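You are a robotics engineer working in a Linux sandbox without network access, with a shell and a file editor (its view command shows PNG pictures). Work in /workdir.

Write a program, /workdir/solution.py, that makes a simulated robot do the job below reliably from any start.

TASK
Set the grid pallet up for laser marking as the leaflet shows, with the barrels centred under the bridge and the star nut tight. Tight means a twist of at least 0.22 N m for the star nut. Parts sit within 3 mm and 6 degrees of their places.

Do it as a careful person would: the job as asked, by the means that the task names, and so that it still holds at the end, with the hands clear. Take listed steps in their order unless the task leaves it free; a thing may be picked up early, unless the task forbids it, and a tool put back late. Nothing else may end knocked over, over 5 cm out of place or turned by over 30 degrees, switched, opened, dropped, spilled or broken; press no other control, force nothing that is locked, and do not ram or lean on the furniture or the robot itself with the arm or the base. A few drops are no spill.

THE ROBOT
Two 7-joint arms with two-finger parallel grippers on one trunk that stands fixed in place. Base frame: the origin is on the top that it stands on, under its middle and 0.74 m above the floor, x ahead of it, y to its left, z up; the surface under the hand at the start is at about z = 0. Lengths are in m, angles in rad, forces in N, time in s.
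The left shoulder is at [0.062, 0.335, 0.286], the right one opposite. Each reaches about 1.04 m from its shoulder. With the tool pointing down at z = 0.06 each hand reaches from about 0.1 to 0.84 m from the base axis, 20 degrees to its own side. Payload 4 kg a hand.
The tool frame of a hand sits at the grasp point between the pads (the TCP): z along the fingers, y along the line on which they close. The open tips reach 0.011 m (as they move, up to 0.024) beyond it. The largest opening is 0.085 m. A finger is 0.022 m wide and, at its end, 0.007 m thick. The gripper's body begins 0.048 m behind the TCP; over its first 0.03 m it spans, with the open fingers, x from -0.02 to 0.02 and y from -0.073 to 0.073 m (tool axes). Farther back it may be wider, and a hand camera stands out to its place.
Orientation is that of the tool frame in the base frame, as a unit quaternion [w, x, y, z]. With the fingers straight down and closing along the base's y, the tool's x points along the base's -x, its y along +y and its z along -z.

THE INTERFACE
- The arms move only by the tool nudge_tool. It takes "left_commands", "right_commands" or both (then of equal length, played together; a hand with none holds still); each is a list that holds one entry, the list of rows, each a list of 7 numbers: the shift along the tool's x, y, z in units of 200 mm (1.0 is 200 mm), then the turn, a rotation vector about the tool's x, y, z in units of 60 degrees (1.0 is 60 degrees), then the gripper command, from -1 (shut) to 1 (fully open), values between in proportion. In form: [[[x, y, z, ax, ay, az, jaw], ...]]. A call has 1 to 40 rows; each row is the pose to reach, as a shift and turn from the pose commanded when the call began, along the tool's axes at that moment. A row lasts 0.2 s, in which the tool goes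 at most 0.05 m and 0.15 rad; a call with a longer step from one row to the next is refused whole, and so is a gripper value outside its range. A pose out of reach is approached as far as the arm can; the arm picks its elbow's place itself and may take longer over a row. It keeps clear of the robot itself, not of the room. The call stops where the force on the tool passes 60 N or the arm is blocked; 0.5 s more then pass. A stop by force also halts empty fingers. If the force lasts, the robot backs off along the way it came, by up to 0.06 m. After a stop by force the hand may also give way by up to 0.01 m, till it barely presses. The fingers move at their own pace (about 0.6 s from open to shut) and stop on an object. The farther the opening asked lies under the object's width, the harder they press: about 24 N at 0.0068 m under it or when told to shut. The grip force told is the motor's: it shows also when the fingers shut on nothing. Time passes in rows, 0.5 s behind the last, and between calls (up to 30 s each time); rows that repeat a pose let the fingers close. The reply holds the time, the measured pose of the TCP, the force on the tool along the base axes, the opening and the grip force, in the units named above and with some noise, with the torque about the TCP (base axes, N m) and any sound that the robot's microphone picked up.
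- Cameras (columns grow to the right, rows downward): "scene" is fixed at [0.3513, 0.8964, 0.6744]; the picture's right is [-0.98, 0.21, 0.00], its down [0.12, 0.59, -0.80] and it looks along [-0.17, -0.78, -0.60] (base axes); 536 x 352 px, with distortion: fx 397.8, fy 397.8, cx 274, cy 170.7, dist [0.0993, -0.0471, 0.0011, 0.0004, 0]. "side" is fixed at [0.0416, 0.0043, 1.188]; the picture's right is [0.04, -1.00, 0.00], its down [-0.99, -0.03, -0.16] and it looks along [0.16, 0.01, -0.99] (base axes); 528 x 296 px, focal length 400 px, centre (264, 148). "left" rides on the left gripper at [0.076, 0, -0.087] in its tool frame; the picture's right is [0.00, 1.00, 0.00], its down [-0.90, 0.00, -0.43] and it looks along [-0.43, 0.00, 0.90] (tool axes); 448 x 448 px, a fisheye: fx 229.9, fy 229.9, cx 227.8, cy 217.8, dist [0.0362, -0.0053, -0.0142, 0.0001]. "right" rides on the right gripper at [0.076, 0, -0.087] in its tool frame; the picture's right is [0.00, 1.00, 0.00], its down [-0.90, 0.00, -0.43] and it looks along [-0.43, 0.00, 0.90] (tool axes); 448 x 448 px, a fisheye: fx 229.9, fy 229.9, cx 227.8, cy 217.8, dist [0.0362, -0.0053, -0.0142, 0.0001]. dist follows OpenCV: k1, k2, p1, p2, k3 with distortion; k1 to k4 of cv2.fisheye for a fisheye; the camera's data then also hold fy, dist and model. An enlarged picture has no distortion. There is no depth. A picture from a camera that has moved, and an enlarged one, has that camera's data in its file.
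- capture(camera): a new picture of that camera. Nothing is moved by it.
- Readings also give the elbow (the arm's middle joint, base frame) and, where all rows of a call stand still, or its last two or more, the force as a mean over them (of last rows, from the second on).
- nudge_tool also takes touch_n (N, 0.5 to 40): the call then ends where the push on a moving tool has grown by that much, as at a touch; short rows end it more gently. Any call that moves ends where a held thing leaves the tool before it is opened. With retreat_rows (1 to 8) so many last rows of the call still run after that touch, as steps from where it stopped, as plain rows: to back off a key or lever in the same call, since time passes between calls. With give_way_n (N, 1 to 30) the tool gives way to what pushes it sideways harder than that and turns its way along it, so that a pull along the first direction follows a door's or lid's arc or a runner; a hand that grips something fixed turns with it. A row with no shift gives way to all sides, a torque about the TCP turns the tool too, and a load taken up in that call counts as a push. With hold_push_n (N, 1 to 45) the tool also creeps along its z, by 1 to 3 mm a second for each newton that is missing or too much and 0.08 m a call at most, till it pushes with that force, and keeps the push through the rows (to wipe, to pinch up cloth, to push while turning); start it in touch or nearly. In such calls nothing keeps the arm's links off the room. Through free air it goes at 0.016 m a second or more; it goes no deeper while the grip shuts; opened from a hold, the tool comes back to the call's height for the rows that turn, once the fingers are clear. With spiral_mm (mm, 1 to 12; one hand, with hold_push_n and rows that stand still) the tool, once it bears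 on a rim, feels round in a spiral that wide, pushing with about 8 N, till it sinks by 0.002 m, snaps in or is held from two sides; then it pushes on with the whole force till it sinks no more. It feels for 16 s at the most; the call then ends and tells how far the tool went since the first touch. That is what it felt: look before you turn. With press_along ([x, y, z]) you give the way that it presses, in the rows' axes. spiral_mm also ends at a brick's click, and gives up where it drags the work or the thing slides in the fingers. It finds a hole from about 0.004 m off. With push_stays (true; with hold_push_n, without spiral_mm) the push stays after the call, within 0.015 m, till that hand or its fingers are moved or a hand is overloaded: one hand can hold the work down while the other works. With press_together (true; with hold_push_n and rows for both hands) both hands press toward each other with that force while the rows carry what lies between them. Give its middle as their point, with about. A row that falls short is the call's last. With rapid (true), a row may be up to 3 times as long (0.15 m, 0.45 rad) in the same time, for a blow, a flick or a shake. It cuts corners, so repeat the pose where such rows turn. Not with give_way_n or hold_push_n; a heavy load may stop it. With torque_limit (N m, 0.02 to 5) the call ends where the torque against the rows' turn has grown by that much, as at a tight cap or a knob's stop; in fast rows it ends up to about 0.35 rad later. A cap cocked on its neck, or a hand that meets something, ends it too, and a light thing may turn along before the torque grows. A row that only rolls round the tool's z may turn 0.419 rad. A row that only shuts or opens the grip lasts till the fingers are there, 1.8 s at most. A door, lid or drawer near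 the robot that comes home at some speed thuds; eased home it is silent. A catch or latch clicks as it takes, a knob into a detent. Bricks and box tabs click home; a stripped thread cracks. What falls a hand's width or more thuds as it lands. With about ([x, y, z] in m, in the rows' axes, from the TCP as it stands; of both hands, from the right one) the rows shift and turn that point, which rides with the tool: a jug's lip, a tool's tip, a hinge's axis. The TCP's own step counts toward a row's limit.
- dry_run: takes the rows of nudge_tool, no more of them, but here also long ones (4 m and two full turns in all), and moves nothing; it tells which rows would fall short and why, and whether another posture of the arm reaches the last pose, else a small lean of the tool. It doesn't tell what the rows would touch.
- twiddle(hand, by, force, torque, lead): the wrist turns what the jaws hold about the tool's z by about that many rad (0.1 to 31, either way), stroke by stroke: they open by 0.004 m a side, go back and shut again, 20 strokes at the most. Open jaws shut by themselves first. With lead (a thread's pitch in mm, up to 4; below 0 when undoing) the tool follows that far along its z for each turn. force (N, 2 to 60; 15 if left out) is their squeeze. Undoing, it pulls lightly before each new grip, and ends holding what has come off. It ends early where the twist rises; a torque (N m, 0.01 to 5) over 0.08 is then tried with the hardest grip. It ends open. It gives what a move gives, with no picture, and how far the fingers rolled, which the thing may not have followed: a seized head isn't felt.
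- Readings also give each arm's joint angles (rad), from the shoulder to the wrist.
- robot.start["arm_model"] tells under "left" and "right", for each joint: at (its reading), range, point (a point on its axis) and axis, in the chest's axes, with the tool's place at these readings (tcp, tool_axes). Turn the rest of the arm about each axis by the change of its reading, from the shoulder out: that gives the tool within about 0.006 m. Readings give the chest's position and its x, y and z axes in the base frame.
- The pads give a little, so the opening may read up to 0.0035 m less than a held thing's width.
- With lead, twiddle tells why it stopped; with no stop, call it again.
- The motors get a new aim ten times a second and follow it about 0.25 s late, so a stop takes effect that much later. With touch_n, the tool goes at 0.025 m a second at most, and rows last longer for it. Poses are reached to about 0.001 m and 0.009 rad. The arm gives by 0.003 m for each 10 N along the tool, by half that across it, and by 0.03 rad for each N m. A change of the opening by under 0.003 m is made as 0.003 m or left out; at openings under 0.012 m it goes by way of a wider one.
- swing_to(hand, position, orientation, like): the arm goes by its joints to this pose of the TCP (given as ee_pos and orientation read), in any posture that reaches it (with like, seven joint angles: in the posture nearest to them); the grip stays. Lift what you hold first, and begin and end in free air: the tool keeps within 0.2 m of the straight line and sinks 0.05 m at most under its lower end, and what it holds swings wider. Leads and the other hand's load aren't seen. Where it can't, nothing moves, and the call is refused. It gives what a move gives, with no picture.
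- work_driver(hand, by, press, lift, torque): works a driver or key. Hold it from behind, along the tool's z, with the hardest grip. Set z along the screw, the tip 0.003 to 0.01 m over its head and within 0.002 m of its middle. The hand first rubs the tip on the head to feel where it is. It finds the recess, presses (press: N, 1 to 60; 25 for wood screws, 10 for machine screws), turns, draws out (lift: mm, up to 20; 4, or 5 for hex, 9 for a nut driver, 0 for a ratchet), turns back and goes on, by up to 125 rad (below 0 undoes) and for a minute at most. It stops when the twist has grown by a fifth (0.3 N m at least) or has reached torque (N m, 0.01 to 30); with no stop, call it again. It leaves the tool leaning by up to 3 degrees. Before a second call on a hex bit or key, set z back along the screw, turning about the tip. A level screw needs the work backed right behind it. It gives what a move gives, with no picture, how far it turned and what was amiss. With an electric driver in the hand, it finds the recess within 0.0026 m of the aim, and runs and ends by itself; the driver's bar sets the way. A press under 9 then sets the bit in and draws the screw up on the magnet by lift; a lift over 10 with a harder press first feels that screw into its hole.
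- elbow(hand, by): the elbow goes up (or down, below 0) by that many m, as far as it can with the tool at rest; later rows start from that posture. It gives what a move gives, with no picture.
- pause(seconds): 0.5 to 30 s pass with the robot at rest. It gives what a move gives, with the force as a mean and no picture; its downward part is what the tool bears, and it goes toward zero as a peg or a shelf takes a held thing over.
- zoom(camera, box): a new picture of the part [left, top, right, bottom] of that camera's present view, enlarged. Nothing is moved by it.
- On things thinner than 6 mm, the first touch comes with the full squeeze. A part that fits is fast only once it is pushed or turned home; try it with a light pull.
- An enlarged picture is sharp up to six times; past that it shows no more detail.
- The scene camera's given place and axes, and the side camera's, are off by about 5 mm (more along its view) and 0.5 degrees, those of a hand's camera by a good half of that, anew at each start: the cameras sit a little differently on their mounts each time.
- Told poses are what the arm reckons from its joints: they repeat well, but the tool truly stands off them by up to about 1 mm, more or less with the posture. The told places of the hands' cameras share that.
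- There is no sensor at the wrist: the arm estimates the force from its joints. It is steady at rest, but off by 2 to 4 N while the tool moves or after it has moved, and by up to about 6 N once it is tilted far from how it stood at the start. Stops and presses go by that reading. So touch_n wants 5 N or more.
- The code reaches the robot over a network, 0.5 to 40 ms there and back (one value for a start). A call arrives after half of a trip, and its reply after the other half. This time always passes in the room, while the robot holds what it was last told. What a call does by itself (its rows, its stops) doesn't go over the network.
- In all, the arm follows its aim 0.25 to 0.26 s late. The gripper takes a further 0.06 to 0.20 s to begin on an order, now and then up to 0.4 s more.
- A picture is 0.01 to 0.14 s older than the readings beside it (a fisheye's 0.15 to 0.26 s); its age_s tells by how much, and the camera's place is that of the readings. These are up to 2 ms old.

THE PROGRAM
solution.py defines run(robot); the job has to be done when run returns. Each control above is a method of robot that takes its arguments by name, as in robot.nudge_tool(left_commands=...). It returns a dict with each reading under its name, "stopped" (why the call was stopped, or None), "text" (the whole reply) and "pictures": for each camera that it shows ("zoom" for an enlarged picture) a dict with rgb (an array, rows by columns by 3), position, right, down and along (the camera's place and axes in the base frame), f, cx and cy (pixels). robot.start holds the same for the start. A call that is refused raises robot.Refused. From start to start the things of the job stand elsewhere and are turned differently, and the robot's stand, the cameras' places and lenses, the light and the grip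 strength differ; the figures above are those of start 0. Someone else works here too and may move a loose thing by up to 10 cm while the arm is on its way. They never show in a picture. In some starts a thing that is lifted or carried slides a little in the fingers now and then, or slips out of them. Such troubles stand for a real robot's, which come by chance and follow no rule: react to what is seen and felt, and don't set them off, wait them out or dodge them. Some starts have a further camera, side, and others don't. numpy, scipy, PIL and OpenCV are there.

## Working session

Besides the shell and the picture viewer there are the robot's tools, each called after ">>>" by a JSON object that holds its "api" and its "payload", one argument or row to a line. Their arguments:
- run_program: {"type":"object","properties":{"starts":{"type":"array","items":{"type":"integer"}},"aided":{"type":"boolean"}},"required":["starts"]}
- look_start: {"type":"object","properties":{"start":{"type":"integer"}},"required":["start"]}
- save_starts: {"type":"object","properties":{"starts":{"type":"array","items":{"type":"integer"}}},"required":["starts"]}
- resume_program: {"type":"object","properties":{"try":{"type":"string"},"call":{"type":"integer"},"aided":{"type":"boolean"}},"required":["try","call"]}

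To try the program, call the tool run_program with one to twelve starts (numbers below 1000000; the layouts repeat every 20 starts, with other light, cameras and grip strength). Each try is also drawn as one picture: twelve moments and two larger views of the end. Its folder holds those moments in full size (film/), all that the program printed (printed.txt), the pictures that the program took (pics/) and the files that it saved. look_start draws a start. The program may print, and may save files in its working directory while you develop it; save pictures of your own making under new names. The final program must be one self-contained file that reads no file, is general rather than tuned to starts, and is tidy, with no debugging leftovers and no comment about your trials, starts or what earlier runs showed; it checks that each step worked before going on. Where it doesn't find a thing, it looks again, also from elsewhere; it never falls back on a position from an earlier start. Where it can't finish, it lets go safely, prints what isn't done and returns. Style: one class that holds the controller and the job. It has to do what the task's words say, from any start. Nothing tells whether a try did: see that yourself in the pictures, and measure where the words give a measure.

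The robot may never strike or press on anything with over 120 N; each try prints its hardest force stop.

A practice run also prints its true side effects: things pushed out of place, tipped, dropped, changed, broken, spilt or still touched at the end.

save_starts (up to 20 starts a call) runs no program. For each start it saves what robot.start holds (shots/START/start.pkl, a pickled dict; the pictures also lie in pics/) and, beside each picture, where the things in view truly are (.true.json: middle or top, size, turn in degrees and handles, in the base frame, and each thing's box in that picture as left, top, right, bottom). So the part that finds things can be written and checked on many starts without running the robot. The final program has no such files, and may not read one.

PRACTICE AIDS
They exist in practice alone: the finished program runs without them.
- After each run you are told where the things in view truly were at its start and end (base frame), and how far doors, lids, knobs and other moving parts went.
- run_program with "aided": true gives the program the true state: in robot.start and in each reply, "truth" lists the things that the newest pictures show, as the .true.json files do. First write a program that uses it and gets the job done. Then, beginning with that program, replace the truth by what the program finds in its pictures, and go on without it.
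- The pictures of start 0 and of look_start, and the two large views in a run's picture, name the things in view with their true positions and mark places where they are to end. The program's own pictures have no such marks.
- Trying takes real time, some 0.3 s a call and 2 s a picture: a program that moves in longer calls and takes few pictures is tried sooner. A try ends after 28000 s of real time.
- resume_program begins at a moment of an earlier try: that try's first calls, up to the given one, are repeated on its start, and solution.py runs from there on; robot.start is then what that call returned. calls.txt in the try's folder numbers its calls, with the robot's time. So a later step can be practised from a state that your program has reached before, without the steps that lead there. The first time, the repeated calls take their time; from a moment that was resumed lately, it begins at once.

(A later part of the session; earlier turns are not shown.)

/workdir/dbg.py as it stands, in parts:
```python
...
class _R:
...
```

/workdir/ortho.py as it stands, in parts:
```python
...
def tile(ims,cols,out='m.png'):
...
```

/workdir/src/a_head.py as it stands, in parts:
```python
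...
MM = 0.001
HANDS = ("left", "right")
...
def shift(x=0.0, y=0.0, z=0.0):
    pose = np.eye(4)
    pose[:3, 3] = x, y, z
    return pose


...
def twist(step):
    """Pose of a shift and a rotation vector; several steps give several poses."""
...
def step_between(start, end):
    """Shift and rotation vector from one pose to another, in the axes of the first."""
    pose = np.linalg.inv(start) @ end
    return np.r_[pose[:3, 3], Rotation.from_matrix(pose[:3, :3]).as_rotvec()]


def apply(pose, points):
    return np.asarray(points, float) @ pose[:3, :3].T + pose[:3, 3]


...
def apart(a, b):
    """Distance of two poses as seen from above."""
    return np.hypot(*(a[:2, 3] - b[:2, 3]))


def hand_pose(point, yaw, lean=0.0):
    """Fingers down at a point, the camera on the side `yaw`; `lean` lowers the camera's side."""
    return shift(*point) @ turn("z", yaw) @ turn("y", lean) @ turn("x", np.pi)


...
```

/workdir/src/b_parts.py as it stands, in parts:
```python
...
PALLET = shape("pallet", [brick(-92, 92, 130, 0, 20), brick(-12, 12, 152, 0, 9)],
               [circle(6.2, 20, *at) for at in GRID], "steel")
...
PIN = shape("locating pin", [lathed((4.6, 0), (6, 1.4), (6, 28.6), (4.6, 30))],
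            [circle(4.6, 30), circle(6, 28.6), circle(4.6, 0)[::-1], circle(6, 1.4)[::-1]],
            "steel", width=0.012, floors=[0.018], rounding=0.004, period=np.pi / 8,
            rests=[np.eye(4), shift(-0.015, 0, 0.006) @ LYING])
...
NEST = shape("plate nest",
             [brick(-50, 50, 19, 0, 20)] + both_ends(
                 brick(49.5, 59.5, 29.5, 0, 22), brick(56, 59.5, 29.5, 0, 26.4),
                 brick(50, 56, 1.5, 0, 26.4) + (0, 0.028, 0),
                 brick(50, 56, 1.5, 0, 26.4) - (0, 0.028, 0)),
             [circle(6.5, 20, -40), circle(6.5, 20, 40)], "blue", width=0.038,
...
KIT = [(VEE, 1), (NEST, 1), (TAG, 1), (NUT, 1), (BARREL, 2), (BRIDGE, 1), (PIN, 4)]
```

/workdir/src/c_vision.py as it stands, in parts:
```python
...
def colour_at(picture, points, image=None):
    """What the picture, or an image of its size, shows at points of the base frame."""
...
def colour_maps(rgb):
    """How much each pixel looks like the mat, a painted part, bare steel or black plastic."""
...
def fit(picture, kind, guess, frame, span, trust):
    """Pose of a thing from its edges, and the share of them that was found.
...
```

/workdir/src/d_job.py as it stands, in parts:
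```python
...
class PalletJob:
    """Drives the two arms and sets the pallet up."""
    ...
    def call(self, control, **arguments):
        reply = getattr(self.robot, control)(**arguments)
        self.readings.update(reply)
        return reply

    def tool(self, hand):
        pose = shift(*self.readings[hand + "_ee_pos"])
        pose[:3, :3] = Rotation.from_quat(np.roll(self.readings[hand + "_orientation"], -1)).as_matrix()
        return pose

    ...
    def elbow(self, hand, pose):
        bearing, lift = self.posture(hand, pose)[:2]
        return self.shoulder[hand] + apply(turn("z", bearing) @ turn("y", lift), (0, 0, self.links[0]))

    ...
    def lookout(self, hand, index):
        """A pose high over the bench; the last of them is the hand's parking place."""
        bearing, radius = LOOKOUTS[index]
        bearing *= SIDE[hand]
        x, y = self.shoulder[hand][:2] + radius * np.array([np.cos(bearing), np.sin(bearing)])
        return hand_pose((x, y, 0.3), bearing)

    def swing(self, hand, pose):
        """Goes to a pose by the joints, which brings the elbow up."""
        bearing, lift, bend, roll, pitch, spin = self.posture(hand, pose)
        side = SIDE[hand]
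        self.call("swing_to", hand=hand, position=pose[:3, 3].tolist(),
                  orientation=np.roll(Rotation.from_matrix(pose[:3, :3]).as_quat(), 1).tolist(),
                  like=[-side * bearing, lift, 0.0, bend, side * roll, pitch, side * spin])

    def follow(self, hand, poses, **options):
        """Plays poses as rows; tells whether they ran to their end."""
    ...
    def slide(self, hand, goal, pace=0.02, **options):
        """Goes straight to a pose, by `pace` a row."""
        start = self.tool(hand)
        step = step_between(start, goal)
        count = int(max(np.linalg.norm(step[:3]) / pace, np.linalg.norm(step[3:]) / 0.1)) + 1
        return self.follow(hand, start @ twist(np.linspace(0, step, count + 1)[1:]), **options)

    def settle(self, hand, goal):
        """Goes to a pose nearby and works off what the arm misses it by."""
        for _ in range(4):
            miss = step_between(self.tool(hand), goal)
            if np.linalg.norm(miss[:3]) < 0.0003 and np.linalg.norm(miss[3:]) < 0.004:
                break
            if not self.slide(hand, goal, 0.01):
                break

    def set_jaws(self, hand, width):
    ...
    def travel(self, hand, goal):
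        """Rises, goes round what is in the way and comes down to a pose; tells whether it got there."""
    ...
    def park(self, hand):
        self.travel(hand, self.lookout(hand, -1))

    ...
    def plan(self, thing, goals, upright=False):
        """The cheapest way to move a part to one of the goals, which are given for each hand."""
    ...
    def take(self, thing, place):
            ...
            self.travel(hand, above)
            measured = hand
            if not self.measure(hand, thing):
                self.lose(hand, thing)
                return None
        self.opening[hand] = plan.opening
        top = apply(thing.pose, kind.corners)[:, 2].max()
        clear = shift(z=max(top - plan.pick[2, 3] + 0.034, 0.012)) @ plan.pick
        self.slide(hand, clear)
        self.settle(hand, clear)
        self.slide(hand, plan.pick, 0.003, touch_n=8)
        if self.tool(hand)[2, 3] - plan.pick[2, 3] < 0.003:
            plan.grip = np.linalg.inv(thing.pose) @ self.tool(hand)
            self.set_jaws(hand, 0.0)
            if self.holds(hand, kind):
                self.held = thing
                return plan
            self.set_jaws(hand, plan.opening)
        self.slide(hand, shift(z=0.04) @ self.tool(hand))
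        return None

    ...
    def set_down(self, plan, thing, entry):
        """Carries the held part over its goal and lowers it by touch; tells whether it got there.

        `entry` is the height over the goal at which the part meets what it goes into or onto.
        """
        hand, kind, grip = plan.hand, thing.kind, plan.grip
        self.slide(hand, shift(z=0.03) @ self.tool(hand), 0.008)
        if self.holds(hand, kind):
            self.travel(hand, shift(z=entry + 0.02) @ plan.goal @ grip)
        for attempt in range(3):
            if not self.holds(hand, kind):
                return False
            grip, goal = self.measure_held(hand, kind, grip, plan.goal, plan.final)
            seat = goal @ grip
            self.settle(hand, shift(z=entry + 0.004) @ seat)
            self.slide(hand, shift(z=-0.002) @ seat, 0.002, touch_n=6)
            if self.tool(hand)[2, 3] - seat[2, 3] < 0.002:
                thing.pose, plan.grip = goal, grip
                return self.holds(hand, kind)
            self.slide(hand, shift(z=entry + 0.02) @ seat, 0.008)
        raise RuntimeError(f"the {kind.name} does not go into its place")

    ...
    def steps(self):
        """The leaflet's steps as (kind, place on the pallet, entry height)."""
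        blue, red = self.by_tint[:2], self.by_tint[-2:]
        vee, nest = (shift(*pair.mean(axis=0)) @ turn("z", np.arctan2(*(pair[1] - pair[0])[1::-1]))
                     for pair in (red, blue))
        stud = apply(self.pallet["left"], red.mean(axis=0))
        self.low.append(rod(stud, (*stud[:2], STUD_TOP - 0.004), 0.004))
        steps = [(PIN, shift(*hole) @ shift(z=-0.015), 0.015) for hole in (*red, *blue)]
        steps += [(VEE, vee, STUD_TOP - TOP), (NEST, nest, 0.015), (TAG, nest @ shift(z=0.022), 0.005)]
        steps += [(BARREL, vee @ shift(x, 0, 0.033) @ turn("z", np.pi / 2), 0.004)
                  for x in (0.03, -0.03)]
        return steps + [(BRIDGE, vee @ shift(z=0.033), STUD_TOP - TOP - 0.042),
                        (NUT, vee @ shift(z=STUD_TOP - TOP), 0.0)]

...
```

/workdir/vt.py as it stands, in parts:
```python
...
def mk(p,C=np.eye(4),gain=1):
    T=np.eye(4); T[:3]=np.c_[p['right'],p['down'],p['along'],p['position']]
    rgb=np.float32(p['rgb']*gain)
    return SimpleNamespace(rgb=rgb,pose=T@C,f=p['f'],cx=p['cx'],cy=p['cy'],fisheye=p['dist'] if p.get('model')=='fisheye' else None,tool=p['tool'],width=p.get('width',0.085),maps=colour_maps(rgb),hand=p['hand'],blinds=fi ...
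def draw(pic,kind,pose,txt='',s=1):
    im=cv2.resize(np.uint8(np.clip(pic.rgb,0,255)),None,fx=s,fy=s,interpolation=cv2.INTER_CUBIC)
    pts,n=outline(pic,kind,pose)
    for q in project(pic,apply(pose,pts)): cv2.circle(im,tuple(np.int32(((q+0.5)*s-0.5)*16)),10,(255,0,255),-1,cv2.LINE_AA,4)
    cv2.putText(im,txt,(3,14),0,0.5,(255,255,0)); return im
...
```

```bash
    """Boxes, each a pose, half sizes and a rounding added to these, as three arrays."""
    return tuple(np.array(column) for column in zip(*boxes))


def box_distance(points, boxes):
    """Distance of each point to each of the packed boxes; below 0 inside."""
    poses, halves, roundings = boxes
    beyond = np.abs((points - poses[:, None, :3, 3]) @ poses[:, :3, :3]) - halves[:, None]
    outside = np.sqrt((np.maximum(beyond, 0) ** 2).sum(axis=2))
    return (outside + np.minimum(beyond.max(axis=2), 0)).T - roundings


'''+s[b:]
open('/workdir/src/a_head.py','w').write(s)
E
cat > dbg.py <<'E'

# ===== dev only
import pickle as _pk, time as _tm, sys as _sys
np.set_printoptions(precision=1,suppress=True,linewidth=200)
_J=[None]; _FITS=[]; _TRUTH={}
def _log(*a): print('%6.1f'%_J[0].readings['clock'],*a)
def _yaw(P): return np.degrees(heading(P))
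def _desc(k,P): return '%s yaw %.1f tilt %.1f'%(apply(P,k.middle)*1e3,_yaw(P),np.degrees(np.arccos(np.clip(P[2,2],-1,1))))
def _true(k,P,tr):
    tr=[t for t in tr or [] if t['name']==k.name]
    if not tr: return ''
    t=min(tr,key=lambda t:np.linalg.norm(apply(P,k.middle)-t['centre']))
    return '| true %s yaw %s tilt %s'%(np.array(t['centre'])*1e3,t['yaw'],t['tilt'])
_fit0=fit
def fit(picture,kind,guess,frame,span,trust):
    t=_tm.process_time(); P,sh=_fit0(picture,kind,guess,frame,span,trust)
    st=step_between(frame,P@np.linalg.inv(guess)@frame)*1e3
    _log('   fit#%d'%len(_FITS),kind.name[-6:],'share %.2f'%sh,'step',st,'' if kind is PALLET else _desc(kind,P)+_true(kind,P,_TRUTH.get('t')))
    _FITS.append(dict(data=picture.data,pose=picture.pose,gain=_J[0].gain[picture.hand],blinds=picture.blinds,kind=kind.name,guess=guess,frame=frame,span=span,trust=trust,P=P,share=sh,truth=_TRUTH.get('t'),hand=picture.hand,clock=_J[0].readings['clock']))
    return P,sh
class _R:
    def __init__(s,r): s.r=r; s.start=r.start; s.Refused=r.Refused
    def __getattr__(s,n):
        def f(**kw):
            r=getattr(s.r,n)(**kw)
            if r.get('truth') and n in('zoom','capture'): _TRUTH['t']=r['truth']['things'] if isinstance(r['truth'],dict) else r['truth']
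            o={k:v for k,v in kw.items() if 'commands' not in k and k not in('position','orientation','like')}
            if n=='twiddle' or 'spiral_mm' in kw: _log('  ',n,o,r['text'][:700].replace('\n',' / '))
            elif n=='nudge_tool' and (r['stopped'] or 'touch_n' in kw or 'sound' in r['text'].lower()):
                h='left' if 'left_commands' in kw else 'right'
                _log('   nudge',o,'->',r['stopped'],np.array(r[h+'_ee_pos'])*1e3,'F',r[h+'_wrist_force'],'w %.1f'%(r[h+'_width']*1e3),[l for l in r['text'].split('\n') if 'sound' in l.lower()] or '')
            return r
        return f
def _wrap(name,after):
    f0=getattr(PalletJob,name)
    def f(s,*a,**k):
        t=_tm.process_time(); r=f0(s,*a,**k); after(s,a,k,r,_tm.process_time()-t); return r
    setattr(PalletJob,name,f)
_wrap('plan',lambda s,a,k,r,t:_log('  plan',a[0].kind.name,'cost %.1f'%r.cost,*( (r.hand,'lean %.2f'%lean_of(r.pick),'open %d'%(r.opening*1e3),'grip',r.grip[:3,3]*1e3,'q7 %.1f'%s.posture(r.hand,r.pick)[5],'%.1f'%s.posture(r.hand,r.goal@r.grip)[5]) if r.cost<np.inf else ()),'t %.1f'%t))
_wrap('find_parts',lambda s,a,k,r,t:_log('parts',' '.join('%s%s%s'%(x.kind.name.split()[-1][:2],np.int32(apply(x.pose,x.kind.middle)*1e3),'' if x.pose[2,2]>.9 else 'L') for x in s.things if not x.placed)))
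_wrap('travel',lambda s,a,k,r,t:(r and np.linalg.norm(s.elbow(a[0],a[1])-s.readings[a[0]+'_elbow'])<0.08) or _log('  TRAVEL',a[0],r,step_between(s.tool(a[0]),a[1])*1e3,'elbow off %.2f'%np.linalg.norm(s.elbow(a[0],a[1])-s.readings[a[0]+'_elbow'])))
_wrap('settle',lambda s,a,k,r,t:_log('   settle',step_between(s.tool(a[0]),a[1])*1e3))
_wrap('set_jaws',lambda s,a,k,r,t:_log('   jaws %.1f -> %.1f'%(a[1]*1e3,s.readings[a[0]+'_width']*1e3),'N',s.readings[a[0]+'_finger_force']))
_wrap('put',lambda s,a,k,r,t:_log('PUT',a[0].name,'cpu %.0f'%t))
_wrap('lose',lambda s,a,k,r,t:_log('LOST',a[1].kind.name))
def run(robot):
    j=PalletJob(_R(robot)); _J[0]=j
    try: j.run()
    except Exception:
        import traceback; traceback.print_exc(file=_sys.stdout)
    _pk.dump(_FITS,open('fits.pkl','wb'))
E
cat > build.sh <<'E'
#!/bin/bash
cd /workdir; cat src/a_head.py src/b_parts.py src/c_vision.py src/d_job.py > solution.py
[ "$1" = final ] || cat dbg.py $1 >> solution.py
python3 -c "import ast;ast.parse(open('solution.py').read())"; wc -l solution.py
E
chmod +x build.sh; ./build.sh
```

```text
1089 solution.py
```

>>> {"api": "run_program", "payload": {
  "starts": [0],
  "aided": true
}}

```text
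start 0: the program ran to its end; ended at 157 s after 89 calls; force stops 0; side effects: mp pin is still touched; picture: runs/009_start0/film.png
truly, at the start (base frame, m): locating pin middle [0.221, 0.047, 0.015], turned -160.0 degrees; locating pin middle [0.436, 0.275, 0.015], turned 73.0 degrees; locating pin middle [0.163, 0.281, 0.015], turned 158.0 degrees; locating pin middle [0.208, 0.235, 0.015], turned 168.0 degrees; sensor barrel middle [0.29, -0.347, 0.018], turned -90.0 degrees; sensor barrel middle [0.29, -0.399, 0.018], turned -90.0 degrees; plate nest middle [0.236, 0.137, 0.013], turned -140.0 degrees; vee block middle [0.378, 0.402, 0.014], turned -146.0 degrees; blank tag middle [0.293, -0.259, 0.016], turned -87.0 degrees; clamp bridge middle [0.457, -0.39, 0.01], turned -16.0 degrees; star nut middle [0.146, -0.192, 0.013], turned 39.0 degrees; leaflet middle [0.608, -0.025, 0.133], turned -92.0 degrees
truly, at the end (base frame, m): locating pin middle [0.197, -0.598, 0.273], turned -156.0 degrees; locating pin middle [0.436, 0.275, 0.015], turned 73.0 degrees; locating pin middle [0.163, 0.281, 0.015], turned 158.0 degrees; locating pin middle [0.208, 0.235, 0.015], turned 168.0 degrees; sensor barrel middle [0.29, -0.347, 0.018], turned -90.0 degrees; sensor barrel middle [0.29, -0.399, 0.018], turned -90.0 degrees; plate nest middle [0.236, 0.137, 0.013], turned -140.0 degrees; vee block middle [0.378, 0.402, 0.014], turned -146.0 degrees; blank tag middle [0.293, -0.259, 0.016], turned -87.0 degrees; clamp bridge middle [0.457, -0.39, 0.01], turned -16.0 degrees; star nut middle [0.146, -0.192, 0.013], turned 39.0 degrees
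 step [ 1.6 -2.1 -5.  -5.2 -6.3 23.1] 
  88.4    fit#5 pallet share 0.85 step [-5.1 -1.1 -5.2  6.1 -4.6 23.9] 
  88.4 parts bl[380 401  14] ne[238 135  13] ta[ 292 -258   15] nu[ 146 -190   12] ba[ 290 -344   18] ba[ 290 -396   18] br[ 458 -388    9] pi[220  47  15] pi[208 235  15] pi[436 275  15] pi[162 281  15]
  88.4   plan locating pin cost 0.9 right lean -0.00 open 32 grip [ 0.  0. 42.] q7 2.3 0.0 t 1.3
 107.5    fit#6 ng pin share 0.70 step [ 0.8  0.8  0.1  0.2 -0.2 -0. ] [221.7  48.5  15.1] yaw -90.0 tilt 0.0| true [221.  47.  15.] yaw -160.0 tilt 0
 107.5   plan locating pin cost 0.6 right lean -0.00 open 32 grip [-0.  0. 42.] q7 2.3 0.0 t 0.8
 110.9    settle [-0.1  0.1  0.  -0.6  2.8 -1.2]
 110.9    nudge {'touch_n': 8} -> None [222.4  47.7  41.3] F [0.2, 0.8, 0.6] w 31.6 
 114.2    jaws 0.0 -> 11.9 N 23.9
 120.7   TRAVEL right True [ 0.9  0.2 -0.4 -5.8 -3.4 -4.8] elbow off 0.17
 121.7    fit#7 ng pin share 0.63 step [ 2.6  0.1 -1.1 -5.1 -6.3  0.4] [392.1  22.3  55.6] yaw 22.4 tilt 0.2| true [390.  22.  55.] yaw -47.0 tilt 0
 122.8    fit#8 pallet share 0.94 step [ 0.3 -0.9  0.1  0.1  0.   0.3] 
 126.0    settle [-0.5  0.8 -0.1  2.   1.8 -6.3]
 126.0    nudge {'touch_n': 6} -> stopped in row 11 (right hand): the force on the tool changed by as much as was asked; the commanded pose now lies on the row's line, as far along as the tool got [390.1  19.2  49.2] F [0.2, 1.0, 2.8] w 11.9 
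 131.1    fit#9 ng pin share 0.61 step [ 0.3 -0.2  0.2  5.4 -1.7  0.5] [390.6  20.8  55.3] yaw 22.8 tilt 0.6| true [389.  20.  54.] yaw -47.0 tilt 0
 132.2    fit#10 pallet share 0.94 step [ 0.4 -0.5  0.1  0.1  0.   0.5] 
 135.4    settle [-0.1 -0.1 -0.4 -3.7 -0.9  0.1]
 135.4    nudge {'touch_n': 6} -> stopped in row 11 (right hand): the force on the tool changed by as much as was asked; the commanded pose now lies on the row's line, as far along as the tool got [390.3  19.1  49.4] F [1.4, -0.6, 3.2] w 11.9 
 140.5    fit#11 ng pin share 0.63 step [-0.  -0.1 -1.1  0.5  0.1  0.4] [390.1  19.7  55.6] yaw 22.7 tilt 0.3| true [388.  19.  54.] yaw -47.0 tilt 0
 141.6    fit#12 pallet share 0.93 step [ 0.2 -0.7  0.2  0.1  0.   0.4] 
 144.9    settle [ 0.3  0.6  0.7 -3.4 -2.9 -0.2]
 144.9    nudge {'touch_n': 6} -> stopped in row 10 (right hand): the force on the tool changed by as much as was asked; the commanded pose now lies on the row's line, as far along as the tool got [390.1  19.3  49.4] F [-0.3, 1.2, 2.0] w 11.9 
Not done: the locating pin does not go into its place
```

```bash
cd /workdir && head -8 runs/009_start0/printed.txt | cut -c1-200; cat > fv.py <<'E'
# view fits: python3 fv.py run cols scale idx...
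exec(open('vt.py').read())
def load(run):
    return pickle.load(open(glob.glob('runs/%s*/fits.pkl'%run)[0],'rb'))
KS={k.name:k for k in [k for k,_ in KIT]+[PALLET]}
def pic_of(F):
    d=F['data']; rgb=np.float32(d['rgb']*F['gain'])
    return SimpleNamespace(rgb=rgb,pose=F['pose'],f=d['f'],cx=d['cx'],cy=d['cy'],fisheye=d['dist'] if d.get('model')=='fisheye' else None,maps=colour_maps(rgb),blinds=F['blinds'],data=d,hand=F['hand'])
if __name__=='__main__':
    FF=load(sys.argv[1]); s=float(sys.argv[3])
    tile([draw(pic_of(FF[int(i)]),KS[FF[int(i)]['kind']],FF[int(i)]['P'],'%s %.2f'%(i,FF[int(i)]['share']),s) for i in sys.argv[4:]],int(sys.argv[2]))
E
python3 fv.py 009 3 1 7 8 11
```

```text
  52.8    fit#0 pallet share 0.88 step [ 2.5 -4.1  2.7 -7.3 -4.1 30.7] 
  57.9    fit#1 pallet share 0.87 step [ 0.  -1.3  2.2  6.8 -5.1 29.7] 
  62.0   TRAVEL right True [ 0.5 -0.5 -0.2  0.5  1.9 -1.7] elbow off 0.13
  63.0    fit#2 pallet share 0.90 step [-2.1 -3.4  2.3  2.8  4.6 29.8] 
  78.2    fit#3 pallet share 0.87 step [-0.7 -8.7 -4.5 -6.5  5.3 22.8] 
  83.3    fit#4 pallet share 0.85 step [ 1.6 -2.1 -5.  -5.2 -6.3 23.1] 
  88.4    fit#5 pallet share 0.85 step [-5.1 -1.1 -5.2  6.1 -4.6 23.9] 
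  88.4 parts bl[380 401  14] ne[238 135  13] ta[ 292 -258   15] nu[ 146 -190   12] ba[ 290 -344   18] ba[ 290 -396   18] br[ 458 -388    9] pi[220  47  15] pi[208 235  15] pi[436 275  15] pi[162 281  
```

View /workdir/m.png

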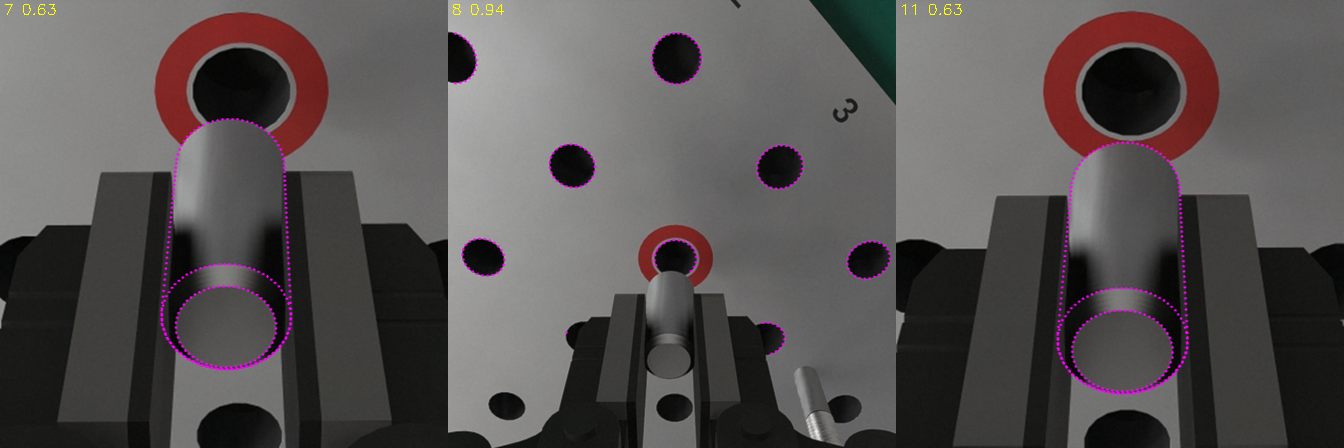

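```bash
cd /workdir && cat > t1.py <<'E'
def run(robot):
    s=PalletJob(_R(robot)); _J[0]=s; h='right'
    for g in HANDS: s.swing(g,s.lookout(g,0))
    s.park('left')
    def J(): return (np.array(s.readings[h+'_joint angles'])*100).round(), 'off %.3f'%np.linalg.norm(s.elbow(h,s.tool(h))-s.readings[h+'_elbow'])
    for y in (-1.8,0,1.8,0,2.4,0,-2.4,0):
        s.travel(h,hand_pose((0.33,-0.04,0.2),0.82+y)); print(y,*J())
    r=s.call('elbow',hand=h,by=0.1); print('elbow',*J(),s.readings['clock'],r['text'][:200])
    s.travel(h,hand_pose((0.33,-0.04,0.12),0.82))
    def raw(d,n=1):
        s.call('nudge_tool',right_commands=[[[d[0]/200,d[1]/200,d[2]/200,0,0,0,1]]*n])
    T=s.tool(h)
    for ax in range(2):
        o=[]
        for d in [0.3]*7+[-0.3]*9:
            raw(np.eye(3)[ax]*d); o.append(step_between(T,s.tool(h))[:3]*1e3)
        print('axis',ax); print(np.array(o).T)
    o=[]
    for i in range(5):
        raw([0,0,0],3); o.append(step_between(T,s.tool(h))[:3]*1e3)
    print('still'); print(np.array(o).T)
    o=[]
    for d in (3,-3,3,-3,1,-1,1,-1):
        raw([d,0,0]); o.append(step_between(T,s.tool(h))[:3]*1e3)
    print('3mm'); print(np.array(o).T)
    o=[]
    for d in (2,2,2,2,2,2,-2,-2,-2,-2,-2,-2):
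        raw([0,0,d]); o.append(step_between(T,s.tool(h))*1e3)
    print('z'); print(np.array(o).T)
E
./build.sh t1.py
```

```text
1118 solution.py
```

>>> {"api": "run_program", "payload": {
  "starts": [0]
}}

```text
start 0: the program ran to its end; ended at 100 s after 70 calls; force stops 0; side effects: none; picture: runs/010_start0/film.png
truly, at the start (base frame, m): locating pin middle [0.221, 0.047, 0.015], turned -160.0 degrees; locating pin middle [0.436, 0.275, 0.015], turned 73.0 degrees; locating pin middle [0.163, 0.281, 0.015], turned 158.0 degrees; locating pin middle [0.208, 0.235, 0.015], turned 168.0 degrees; sensor barrel middle [0.29, -0.347, 0.018], turned -90.0 degrees; sensor barrel middle [0.29, -0.399, 0.018], turned -90.0 degrees; plate nest middle [0.236, 0.137, 0.013], turned -140.0 degrees; vee block middle [0.378, 0.402, 0.014], turned -146.0 degrees; blank tag middle [0.293, -0.259, 0.016], turned -87.0 degrees; clamp bridge middle [0.457, -0.39, 0.01], turned -16.0 degrees; star nut middle [0.146, -0.192, 0.013], turned 39.0 degrees; leaflet middle [0.608, -0.025, 0.133], turned -92.0 degrees
truly, at the end (base frame, m): locating pin middle [0.221, 0.047, 0.015], turned -160.0 degrees; locating pin middle [0.436, 0.275, 0.015], turned 73.0 degrees; locating pin middle [0.163, 0.281, 0.015], turned 158.0 degrees; locating pin middle [0.208, 0.235, 0.015], turned 168.0 degrees; sensor barrel middle [0.29, -0.347, 0.018], turned -90.0 degrees; sensor barrel middle [0.29, -0.399, 0.018], turned -90.0 degrees; plate nest middle [0.236, 0.137, 0.013], turned -140.0 degrees; vee block middle [0.378, 0.402, 0.014], turned -146.0 degrees; blank tag middle [0.293, -0.259, 0.016], turned -87.0 degrees; clamp bridge middle [0.457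, -0.39, 0.01], turned -16.0 degrees; star nut middle [0.146, -0.192, 0.013], turned 39.0 degrees; leaflet middle [0.608, -0.025, 0.133], turned -92.0 degrees
-1.8 [  75.   33.   -9.  184.    4.   98. -184.] off 0.015
0 [ 46.  37. -48. 182.  20. 100. -20.] off 0.059
  30.1   TRAVEL right True [ 0.4 -0.   0.3  5.8 -1.5  1.5] elbow off 0.13
1.8 [ 15.  49. -95. 181.  45. 106. 135.] off 0.130
0 [ 47.  37. -47. 182.  20. 100. -20.] off 0.058
  38.9   TRAVEL right True [-0.1  0.1  0.2  0.2 -4.  -2.4] elbow off 0.16
2.4 [   8.   57. -110.  181.   56.  113.  184.] off 0.164
0 [ 47.  37. -46. 182.  19.  99. -20.] off 0.057
-2.4 [  87.   32.    7.  184.   -2.   98. -238.] off 0.002
0 [ 47.  37. -47. 182.  20. 100. -20.] off 0.058
elbow [ 72.  33. -13. 183.   5.  98.  -5.] off 0.018 55.3 clock: 55.3
left_ee_pos: [0.1955, 0.5963, 0.2992]
left_orientation: [0.001, 0.852, 0.524, 0.002]
left_wrist_force: [0.7, 0.6, 2.7]
left_torque: [-0.08, 0.0, 0.03]
left_width: 0.0853
left_finger_force:
axis 0
[[ 1.5  1.5  1.5  1.5  2.1  2.1  2.5  2.5  2.5  2.4  1.1  1.1  1.1  1.1  0.6  0.4]
 [ 0.1  0.1  0.1  0.1 -0.3 -0.2  0.7  0.4  0.1 -0.3  0.  -0.  -0.  -0.   0.   0.1]
 [-0.3 -0.3 -0.4 -0.4 -0.1 -0.1 -0.2 -0.1 -0.2 -0.3 -0.2 -0.2 -0.2 -0.2 -0.4 -0.1]]
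axis 1
[[ 0.4  0.4  0.1  0.1  0.1  0.1  0.1  0.1  0.1  0.1  0.1 -0.6 -0.6  0.5  0.5  0. ]
 [ 0.2  0.1  1.6  1.4  1.4  1.4  1.4  1.4  1.4  1.4  1.4  0.5  0.7 -0.1  0.1 -1. ]
 [-0.1 -0.1  0.1 -0.1 -0.  -0.  -0.  -0.  -0.  -0.  -0.   0.1 -0.   0.2  0.2  0. ]]
still
[[ 0.   0.   0.   0.   0. ]
 [-0.8 -0.8 -0.8 -0.8 -0.8]
 [ 0.   0.   0.   0.   0. ]]
3mm
[[ 2.8  0.6  2.6  0.5  1.4  0.7  1.3 -0.2]
 [-0.4 -0.3 -0.5 -0.3 -0.9 -0.3 -0.9 -1. ]
 [ 0.1 -0.1  0.2  0.1  0.1  0.2 -0.2  0. ]]
z
[[ 0.2  0.   0.1  0.   0.   0.1 -0.  -0.   0.2  0.3  0.2  0.4]
 [-0.5 -0.6 -0.6 -0.7 -0.7 -0.4 -0.6 -0.6 -0.7 -0.7 -0.6 -0.6]
 [ 2.1  3.2  5.7  7.3  9.8 11.8  9.7  7.8  5.7  3.4  1.5 -0.9]
 [ 0.  -0.8  0.   0.   0.  -0.8 -0.8 -0.8 -0.8 -0.8 -0.8 -0.8]
 [ 0.   1.8  0.   0.   0.   1.8  1.8  1.8  1.8  1.8  1.8  1.8]
 [ 0.  -0.   0.   0.   0.  -0.  -0.  -0.  -0.  -0.  -0.  -0. ]]
```

```bash
cd /workdir && cat runs/010*/printed.txt | cut -c1-260
```

```text
-1.8 [  75.   33.   -9.  184.    4.   98. -184.] off 0.015
0 [ 46.  37. -48. 182.  20. 100. -20.] off 0.059
  30.1   TRAVEL right True [ 0.4 -0.   0.3  5.8 -1.5  1.5] elbow off 0.13
1.8 [ 15.  49. -95. 181.  45. 106. 135.] off 0.130
0 [ 47.  37. -47. 182.  20. 100. -20.] off 0.058
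  38.9   TRAVEL right True [-0.1  0.1  0.2  0.2 -4.  -2.4] elbow off 0.16
2.4 [   8.   57. -110.  181.   56.  113.  184.] off 0.164
0 [ 47.  37. -46. 182.  19.  99. -20.] off 0.057
-2.4 [  87.   32.    7.  184.   -2.   98. -238.] off 0.002
0 [ 47.  37. -47. 182.  20. 100. -20.] off 0.058
elbow [ 72.  33. -13. 183.   5.  98.  -5.] off 0.018 55.3 clock: 55.3
left_ee_pos: [0.1955, 0.5963, 0.2992]
left_orientation: [0.001, 0.852, 0.524, 0.002]
left_wrist_force: [0.7, 0.6, 2.7]
left_torque: [-0.08, 0.0, 0.03]
left_width: 0.0853
left_finger_force:
axis 0
[[ 1.5  1.5  1.5  1.5  2.1  2.1  2.5  2.5  2.5  2.4  1.1  1.1  1.1  1.1  0.6  0.4]
 [ 0.1  0.1  0.1  0.1 -0.3 -0.2  0.7  0.4  0.1 -0.3  0.  -0.  -0.  -0.   0.   0.1]
 [-0.3 -0.3 -0.4 -0.4 -0.1 -0.1 -0.2 -0.1 -0.2 -0.3 -0.2 -0.2 -0.2 -0.2 -0.4 -0.1]]
axis 1
[[ 0.4  0.4  0.1  0.1  0.1  0.1  0.1  0.1  0.1  0.1  0.1 -0.6 -0.6  0.5  0.5  0. ]
 [ 0.2  0.1  1.6  1.4  1.4  1.4  1.4  1.4  1.4  1.4  1.4  0.5  0.7 -0.1  0.1 -1. ]
 [-0.1 -0.1  0.1 -0.1 -0.  -0.  -0.  -0.  -0.  -0.  -0.   0.1 -0.   0.2  0.2  0. ]]
still
[[ 0.   0.   0.   0.   0. ]
 [-0.8 -0.8 -0.8 -0.8 -0.8]
 [ 0.   0.   0.   0.   0. ]]
3mm
[[ 2.8  0.6  2.6  0.5  1.4  0.7  1.3 -0.2]
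 [-0.4 -0.3 -0.5 -0.3 -0.9 -0.3 -0.9 -1. ]
 [ 0.1 -0.1  0.2  0.1  0.1  0.2 -0.2  0. ]]
z
[[ 0.2  0.   0.1  0.   0.   0.1 -0.  -0.   0.2  0.3  0.2  0.4]
 [-0.5 -0.6 -0.6 -0.7 -0.7 -0.4 -0.6 -0.6 -0.7 -0.7 -0.6 -0.6]
 [ 2.1  3.2  5.7  7.3  9.8 11.8  9.7  7.8  5.7  3.4  1.5 -0.9]
 [ 0.  -0.8  0.   0.   0.  -0.8 -0.8 -0.8 -0.8 -0.8 -0.8 -0.8]
 [ 0.   1.8  0.   0.   0.   1.8  1.8  1.8  1.8  1.8  1.8  1.8]
 [ 0.  -0.   0.   0.   0.  -0.  -0.  -0.  -0.  -0.  -0.  -0. ]]
```

```bash
cd /workdir && python3 - <<'E'
s=open('src/d_job.py').read()
s=s.replace('''    def settle(self, hand, goal):
        """Goes to a pose nearby and works off what the arm misses it by."""
        for _ in range(4):
            miss = step_between(self.tool(hand), goal)
            if np.linalg.norm(miss[:3]) < 0.0003 and np.linalg.norm(miss[3:]) < 0.004:
                break
            if not self.slide(hand, goal, 0.01):
                break
''','''    def settle(self, hand, goal, within=0.0003):
        """Goes to a pose nearby and works off what the sticking joints miss it by."""
        self.slide(hand, goal, 0.01)
        for tries in range(12):
            tool = self.tool(hand)
            miss = step_between(tool, goal)
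            if max(apart(tool, goal), 0.06 * np.linalg.norm(miss[3:])) < within * (1 + tries / 12):
                break
            self.follow(hand, [tool @ twist(0.6 * miss)])

    def lower(self, hand, height, pace, force):
        """Goes straight down to a height, or until it meets this force; gives the way left."""
        tool = self.tool(hand)
        self.slide(hand, shift(z=height - tool[2, 3]) @ tool, pace, touch_n=force)
        return self.tool(hand)[2, 3] - height
''')
s=s.replace('''        self.slide(hand, clear)
        self.settle(hand, clear)
        self.slide(hand, plan.pick, 0.003, touch_n=8)
        if self.tool(hand)[2, 3] - plan.pick[2, 3] < 0.003:
''','''        self.settle(hand, clear, 0.0006)
        if self.lower(hand, plan.pick[2, 3], 0.003, 8) < 0.003:
''')
s=s.replace('''            self.slide(hand, shift(z=-0.002) @ seat, 0.002, touch_n=6)
            if self.tool(hand)[2, 3] - seat[2, 3] < 0.002:
''','''            if self.lower(hand, seat[2, 3] - 0.003, 0.002, 6) < 0.005:
''')
s=s.replace("shift(z=-0.015), 0.015)","shift(z=-0.012), 0.012)").replace("(NEST, nest, 0.015)","(NEST, nest, 0.018)")
open('src/d_job.py','w').write(s)
s=open('dbg.py').read()
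s=s.replace("<0.08) or","<0.2) or").replace("'->',r['stopped'],","'->',(r['stopped'] or '')[:70],")
s=s.replace("_wrap('settle',lambda s,a,k,r,t:_log('   settle',step_between(s.tool(a[0]),a[1])*1e3))","_wrap('settle',lambda s,a,k,r,t:_log('   settle',step_between(s.tool(a[0]),a[1])*1e3))\n_wrap('lower',lambda s,a,k,r,t:_log('   lower left %.1f'%(r*1e3)))")
open('dbg.py','w').write(s)
E
./build.sh
```

```text
1094 solution.py
```

>>> {"api": "run_program", "payload": {
  "starts": [0],
  "aided": true
}}

```text
start 0: the program ran to its end; ended at 251 s after 165 calls; force stops 0; side effects: mp pin is still touched; picture: runs/011_start0/film.png
truly, at the start (base frame, m): locating pin middle [0.221, 0.047, 0.015], turned -160.0 degrees; locating pin middle [0.436, 0.275, 0.015], turned 73.0 degrees; locating pin middle [0.163, 0.281, 0.015], turned 158.0 degrees; locating pin middle [0.208, 0.235, 0.015], turned 168.0 degrees; sensor barrel middle [0.29, -0.347, 0.018], turned -90.0 degrees; sensor barrel middle [0.29, -0.399, 0.018], turned -90.0 degrees; plate nest middle [0.236, 0.137, 0.013], turned -140.0 degrees; vee block middle [0.378, 0.402, 0.014], turned -146.0 degrees; blank tag middle [0.293, -0.259, 0.016], turned -87.0 degrees; clamp bridge middle [0.457, -0.39, 0.01], turned -16.0 degrees; star nut middle [0.146, -0.192, 0.013], turned 39.0 degrees; leaflet middle [0.608, -0.025, 0.133], turned -92.0 degrees
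truly, at the end (base frame, m): locating pin middle [0.39, 0.02, 0.023], turned -47.0 degrees; locating pin middle [0.194, 0.597, 0.272], turned 70.0 degrees; locating pin middle [0.39, -0.1, 0.023], turned -163.0 degrees; locating pin middle [0.31, -0.02, 0.023], turned 168.0 degrees; sensor barrel middle [0.29, -0.347, 0.018], turned -90.0 degrees; sensor barrel middle [0.29, -0.399, 0.018], turned -90.0 degrees; plate nest middle [0.236, 0.137, 0.013], turned -140.0 degrees; vee block middle [0.378, 0.402, 0.014], turned -146.0 degrees; blank tag middle [0.293, -0.259, 0.016], turned -87.0 degrees; clamp bridge middle [0.457, -0.39, 0.01], turned -16.0 degrees; star nut middle [0.146, -0.192, 0.013], turned 39.0 degrees
 true [309. -20.  54.] yaw 169.0 tilt 1
 183.4    fit#16 pallet share 0.94 step [ 0.1 -0.3  0.2 -0.  -0.1 -0.1] 
 188.0    settle [-0.1  0.2 -0.   1.   4.2 -0.6]
 188.0    nudge {'touch_n': 6} -> stopped in row 10 (right hand): the force on the tool changed by as mu [310.7 -18.9  50.1] F [-0.6, -0.5, 1.3] w 11.6 
 190.9    lower left 3.6
 192.2    jaws 24.0 -> 24.0 N 0.2
 195.6    fit#17 ng pin share 0.64 step [-0.3 -0.1  0.  -0.1  0.   0. ] [310.9 -19.9  23.2] yaw -89.8 tilt 0.0| true [310. -20.  23.] yaw 168.0 tilt 0
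 195.6 PUT locating pin cpu 1
 195.6   plan locating pin cost 0.6 left lean -0.00 open 32 grip [ 0.  0. 42.] q7 -1.3 -0.0 t 0.3
 205.9    fit#18 ng pin share 0.62 step [-2.  -0.9  0.1 -0.1 -0.4  0. ] [435.  275.   15.1] yaw -90.0 tilt 0.0| true [436. 275.  15.] yaw 73.0 tilt 0
 205.9   plan locating pin cost 0.3 left lean -0.00 open 32 grip [ 0.  0. 42.] q7 -1.3 -0.0 t 0.3
 208.0    settle [ 0.4  0.4 -0.2 -2.2  3.3  1.2]
 208.0    nudge {'touch_n': 8} ->  [434.7 274.7  42.6] F [-0.5, 0.1, 2.2] w 31.6 
 210.1    lower left 0.5
 211.4    jaws 0.0 -> 11.9 N 24.1
 218.9    fit#19 ng pin share 0.57 step [-4.1 -0.8  4.7 -9.7 15.9 -0.4] [306.2  64.   50.7] yaw 157.2 tilt 1.2| true [309.  61.  55.] yaw -39.0 tilt 1
 220.0    fit#20 pallet share 0.92 step [-0.2  0.3  0.2 -0.  -0.2 -0.4] 
 223.9    settle [ 0.  -0.3 -0.  -3.5  2.1 -0.2]
 223.9    nudge {'touch_n': 6} -> stopped in row 7 (left hand): the force on the tool changed by as much [311.3  56.7  63. ] F [-0.4, 0.2, 3.2] w 11.9 
 225.9    lower left 10.7
 228.3    fit#21 ng pin share 0.61 step [-1.9 -0.1  2.7 -2.6 12.8 -0.3] [307.9  61.3  52.7] yaw 157.3 tilt 1.0| true [312.  58.  59.] yaw -39.0 tilt 1
 229.4    fit#22 pallet share 0.91 step [-0.3  0.2  0.2  0.  -0.2 -0. ] 
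 232.6    settle [ 0.3  0.2 -0.1 -2.9  5.2 -0.3]
 232.6    nudge {'touch_n': 6} -> stopped in row 8 (left hand): the force on the tool changed by as much [312.8  54.6  62.7] F [0.7, 0.6, 3.8] w 11.9 
 234.7    lower left 7.7
 237.0    fit#23 ng pin share 0.61 step [ -3.1   0.1   1.1  -5.3 106.    0.3] [307.9  61.2  54.4] yaw 157.6 tilt 6.3| true [313.  56.  63.] yaw -38.0 tilt 2
 238.1    fit#24 pallet share 0.93 step [-0.3  0.2  0.2  0.  -0.1 -0.6] 
 241.4    settle [-0.1 -0.3 -0.3  4.1  2.5 -0.7]
 241.4    nudge {'touch_n': 6} -> stopped in row 9 (left hand): the force on the tool changed by as much [316.3  51.2  62.9] F [0.1, 1.0, 3.5] w 11.9 
 243.7    lower left 7.5
Not done: the locating pin does not go into its place
```

```bash
cd /workdir && grep -E "fit#(7|11|15|19) " runs/011*/printed.txt | cut -c1-200; python3 fv.py 011 4 1 11 19 21 23
```

```text
 118.9    fit#7 ng pin share 0.68 step [  3.    0.4  -1.8 -20.1   7.1   0.1] [393.1  22.6  56. ] yaw 22.5 tilt 1.1| true [392.  22.  55.] yaw -47.0 tilt 1
 151.6    fit#11 ng pin share 0.50 step [  0.4   0.4   0.7 -14.5   9.5   2.3] [392.  -98.9  53.2] yaw -67.5 tilt 1.1| true [391. -99.  53.] yaw -163.0 tilt 0
 182.3    fit#15 ng pin share 0.58 step [-0.   0.5 -0.6 18.6 -4.5 -0.6] [311.  -19.2  55.2] yaw -89.7 tilt 0.9| true [309. -20.  54.] yaw 169.0 tilt 1
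 218.9    fit#19 ng pin share 0.57 step [-4.1 -0.8  4.7 -9.7 15.9 -0.4] [306.2  64.   50.7] yaw 157.2 tilt 1.2| true [309.  61.  55.] yaw -39.0 tilt 1
```

View /workdir/m.png

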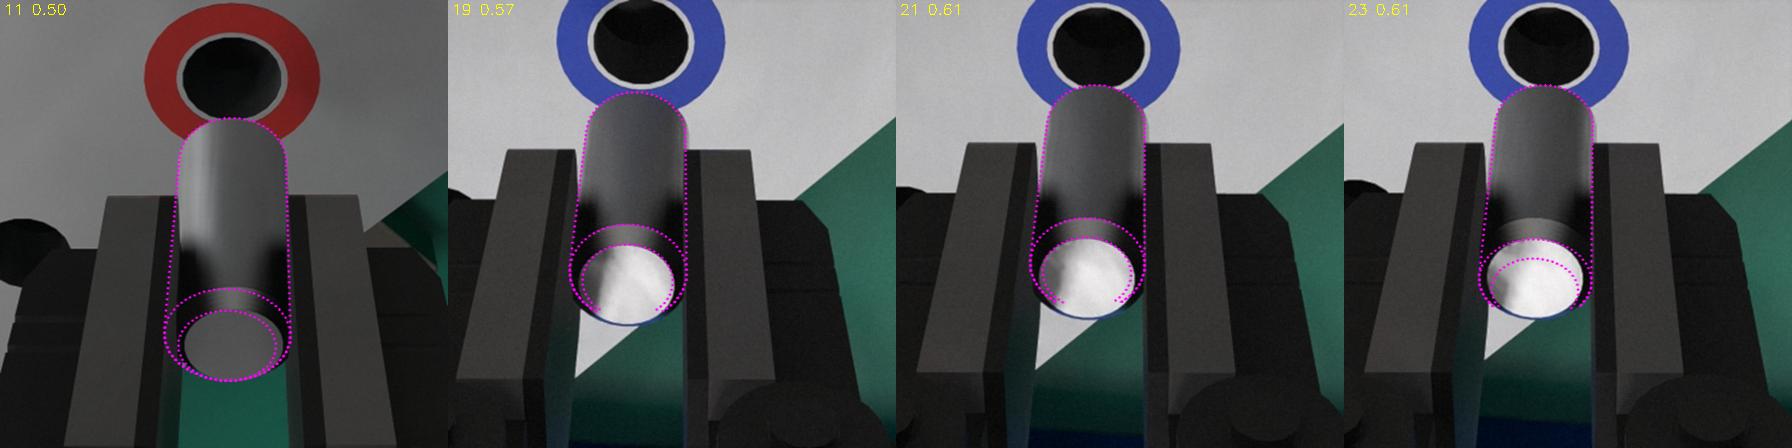

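```bash
cd /workdir && cat > vt7.py <<'E'
exec(open('vt.py').read())
cals=pickle.load(open('cals.pkl','rb'))
R=np.arange(3.5,7.2,0.05); prof=[]
for f in sorted(glob.glob('runs/008*/sv.pkl')):
    d=pickle.load(open(f,'rb'))
    for p in d['pics']:
        if p['name']!=PIN.name: continue
        C,g,x=cals[f][p['hand']]; pic=mk(p,C,g); T=shift(*p['true']['centre'][:2])
        P,sh=fit(pic,PIN,T,T,(0.008,0.008,0,0,0,0),(0.02,0.02,1e-4,1e-3,1e-3,1e-3))
        a=np.linspace(0,2*np.pi,72,endpoint=False); L=np.log(pic.rgb+15)
        pts=np.stack([np.outer(R,np.cos(a)),np.outer(R,np.sin(a)),np.full((len(R),72),30)],-1)*MM
        v=colour_at(pic,apply(P,pts),np.float32(L)); gr=np.linalg.norm(np.gradient(v,axis=0),axis=2)
        w=(R>4.1)&(R<5.4); r=R[w][gr[w].argmax(0)]; s=gr[w].max(0); ok=s>np.median(s)
        A=np.c_[np.ones(72),np.cos(a),np.sin(a)]; c=np.linalg.lstsq(A[ok],r[ok],rcond=None)[0]; prof.append([*c,np.std((A@c-r)[ok])])
prof=np.array(prof); print(np.sort(prof[:,0]), np.median(prof,0))
E
python3 vt7.py
cat > vt8.py <<'E'
exec(open('fv.py').read().split("if __name__")[0])
ims=[]
for run,i in (('011',11),('011',19),('009',11)):
    p=pic_of(load(run)[i]); im=np.uint8(255*np.clip(p.rgb/255,0,1)**0.55)[70:400,130:320]
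    ims.append(cv2.resize(im,None,fx=2.2,fy=2.2,interpolation=cv2.INTER_CUBIC))
tile(ims,3)
E
python3 vt8.py
```

```text
[4.6  4.62 4.62 4.62 4.62 4.63 4.63 4.63 4.63 4.63 4.66 4.66 4.66 4.67 4.67 4.67 4.68 4.68 4.68 4.68 4.68 4.68 4.69 4.71 4.71 4.73 4.74 4.75 4.75 4.8  4.83] [ 4.67 -0.09  0.06  0.04]
```

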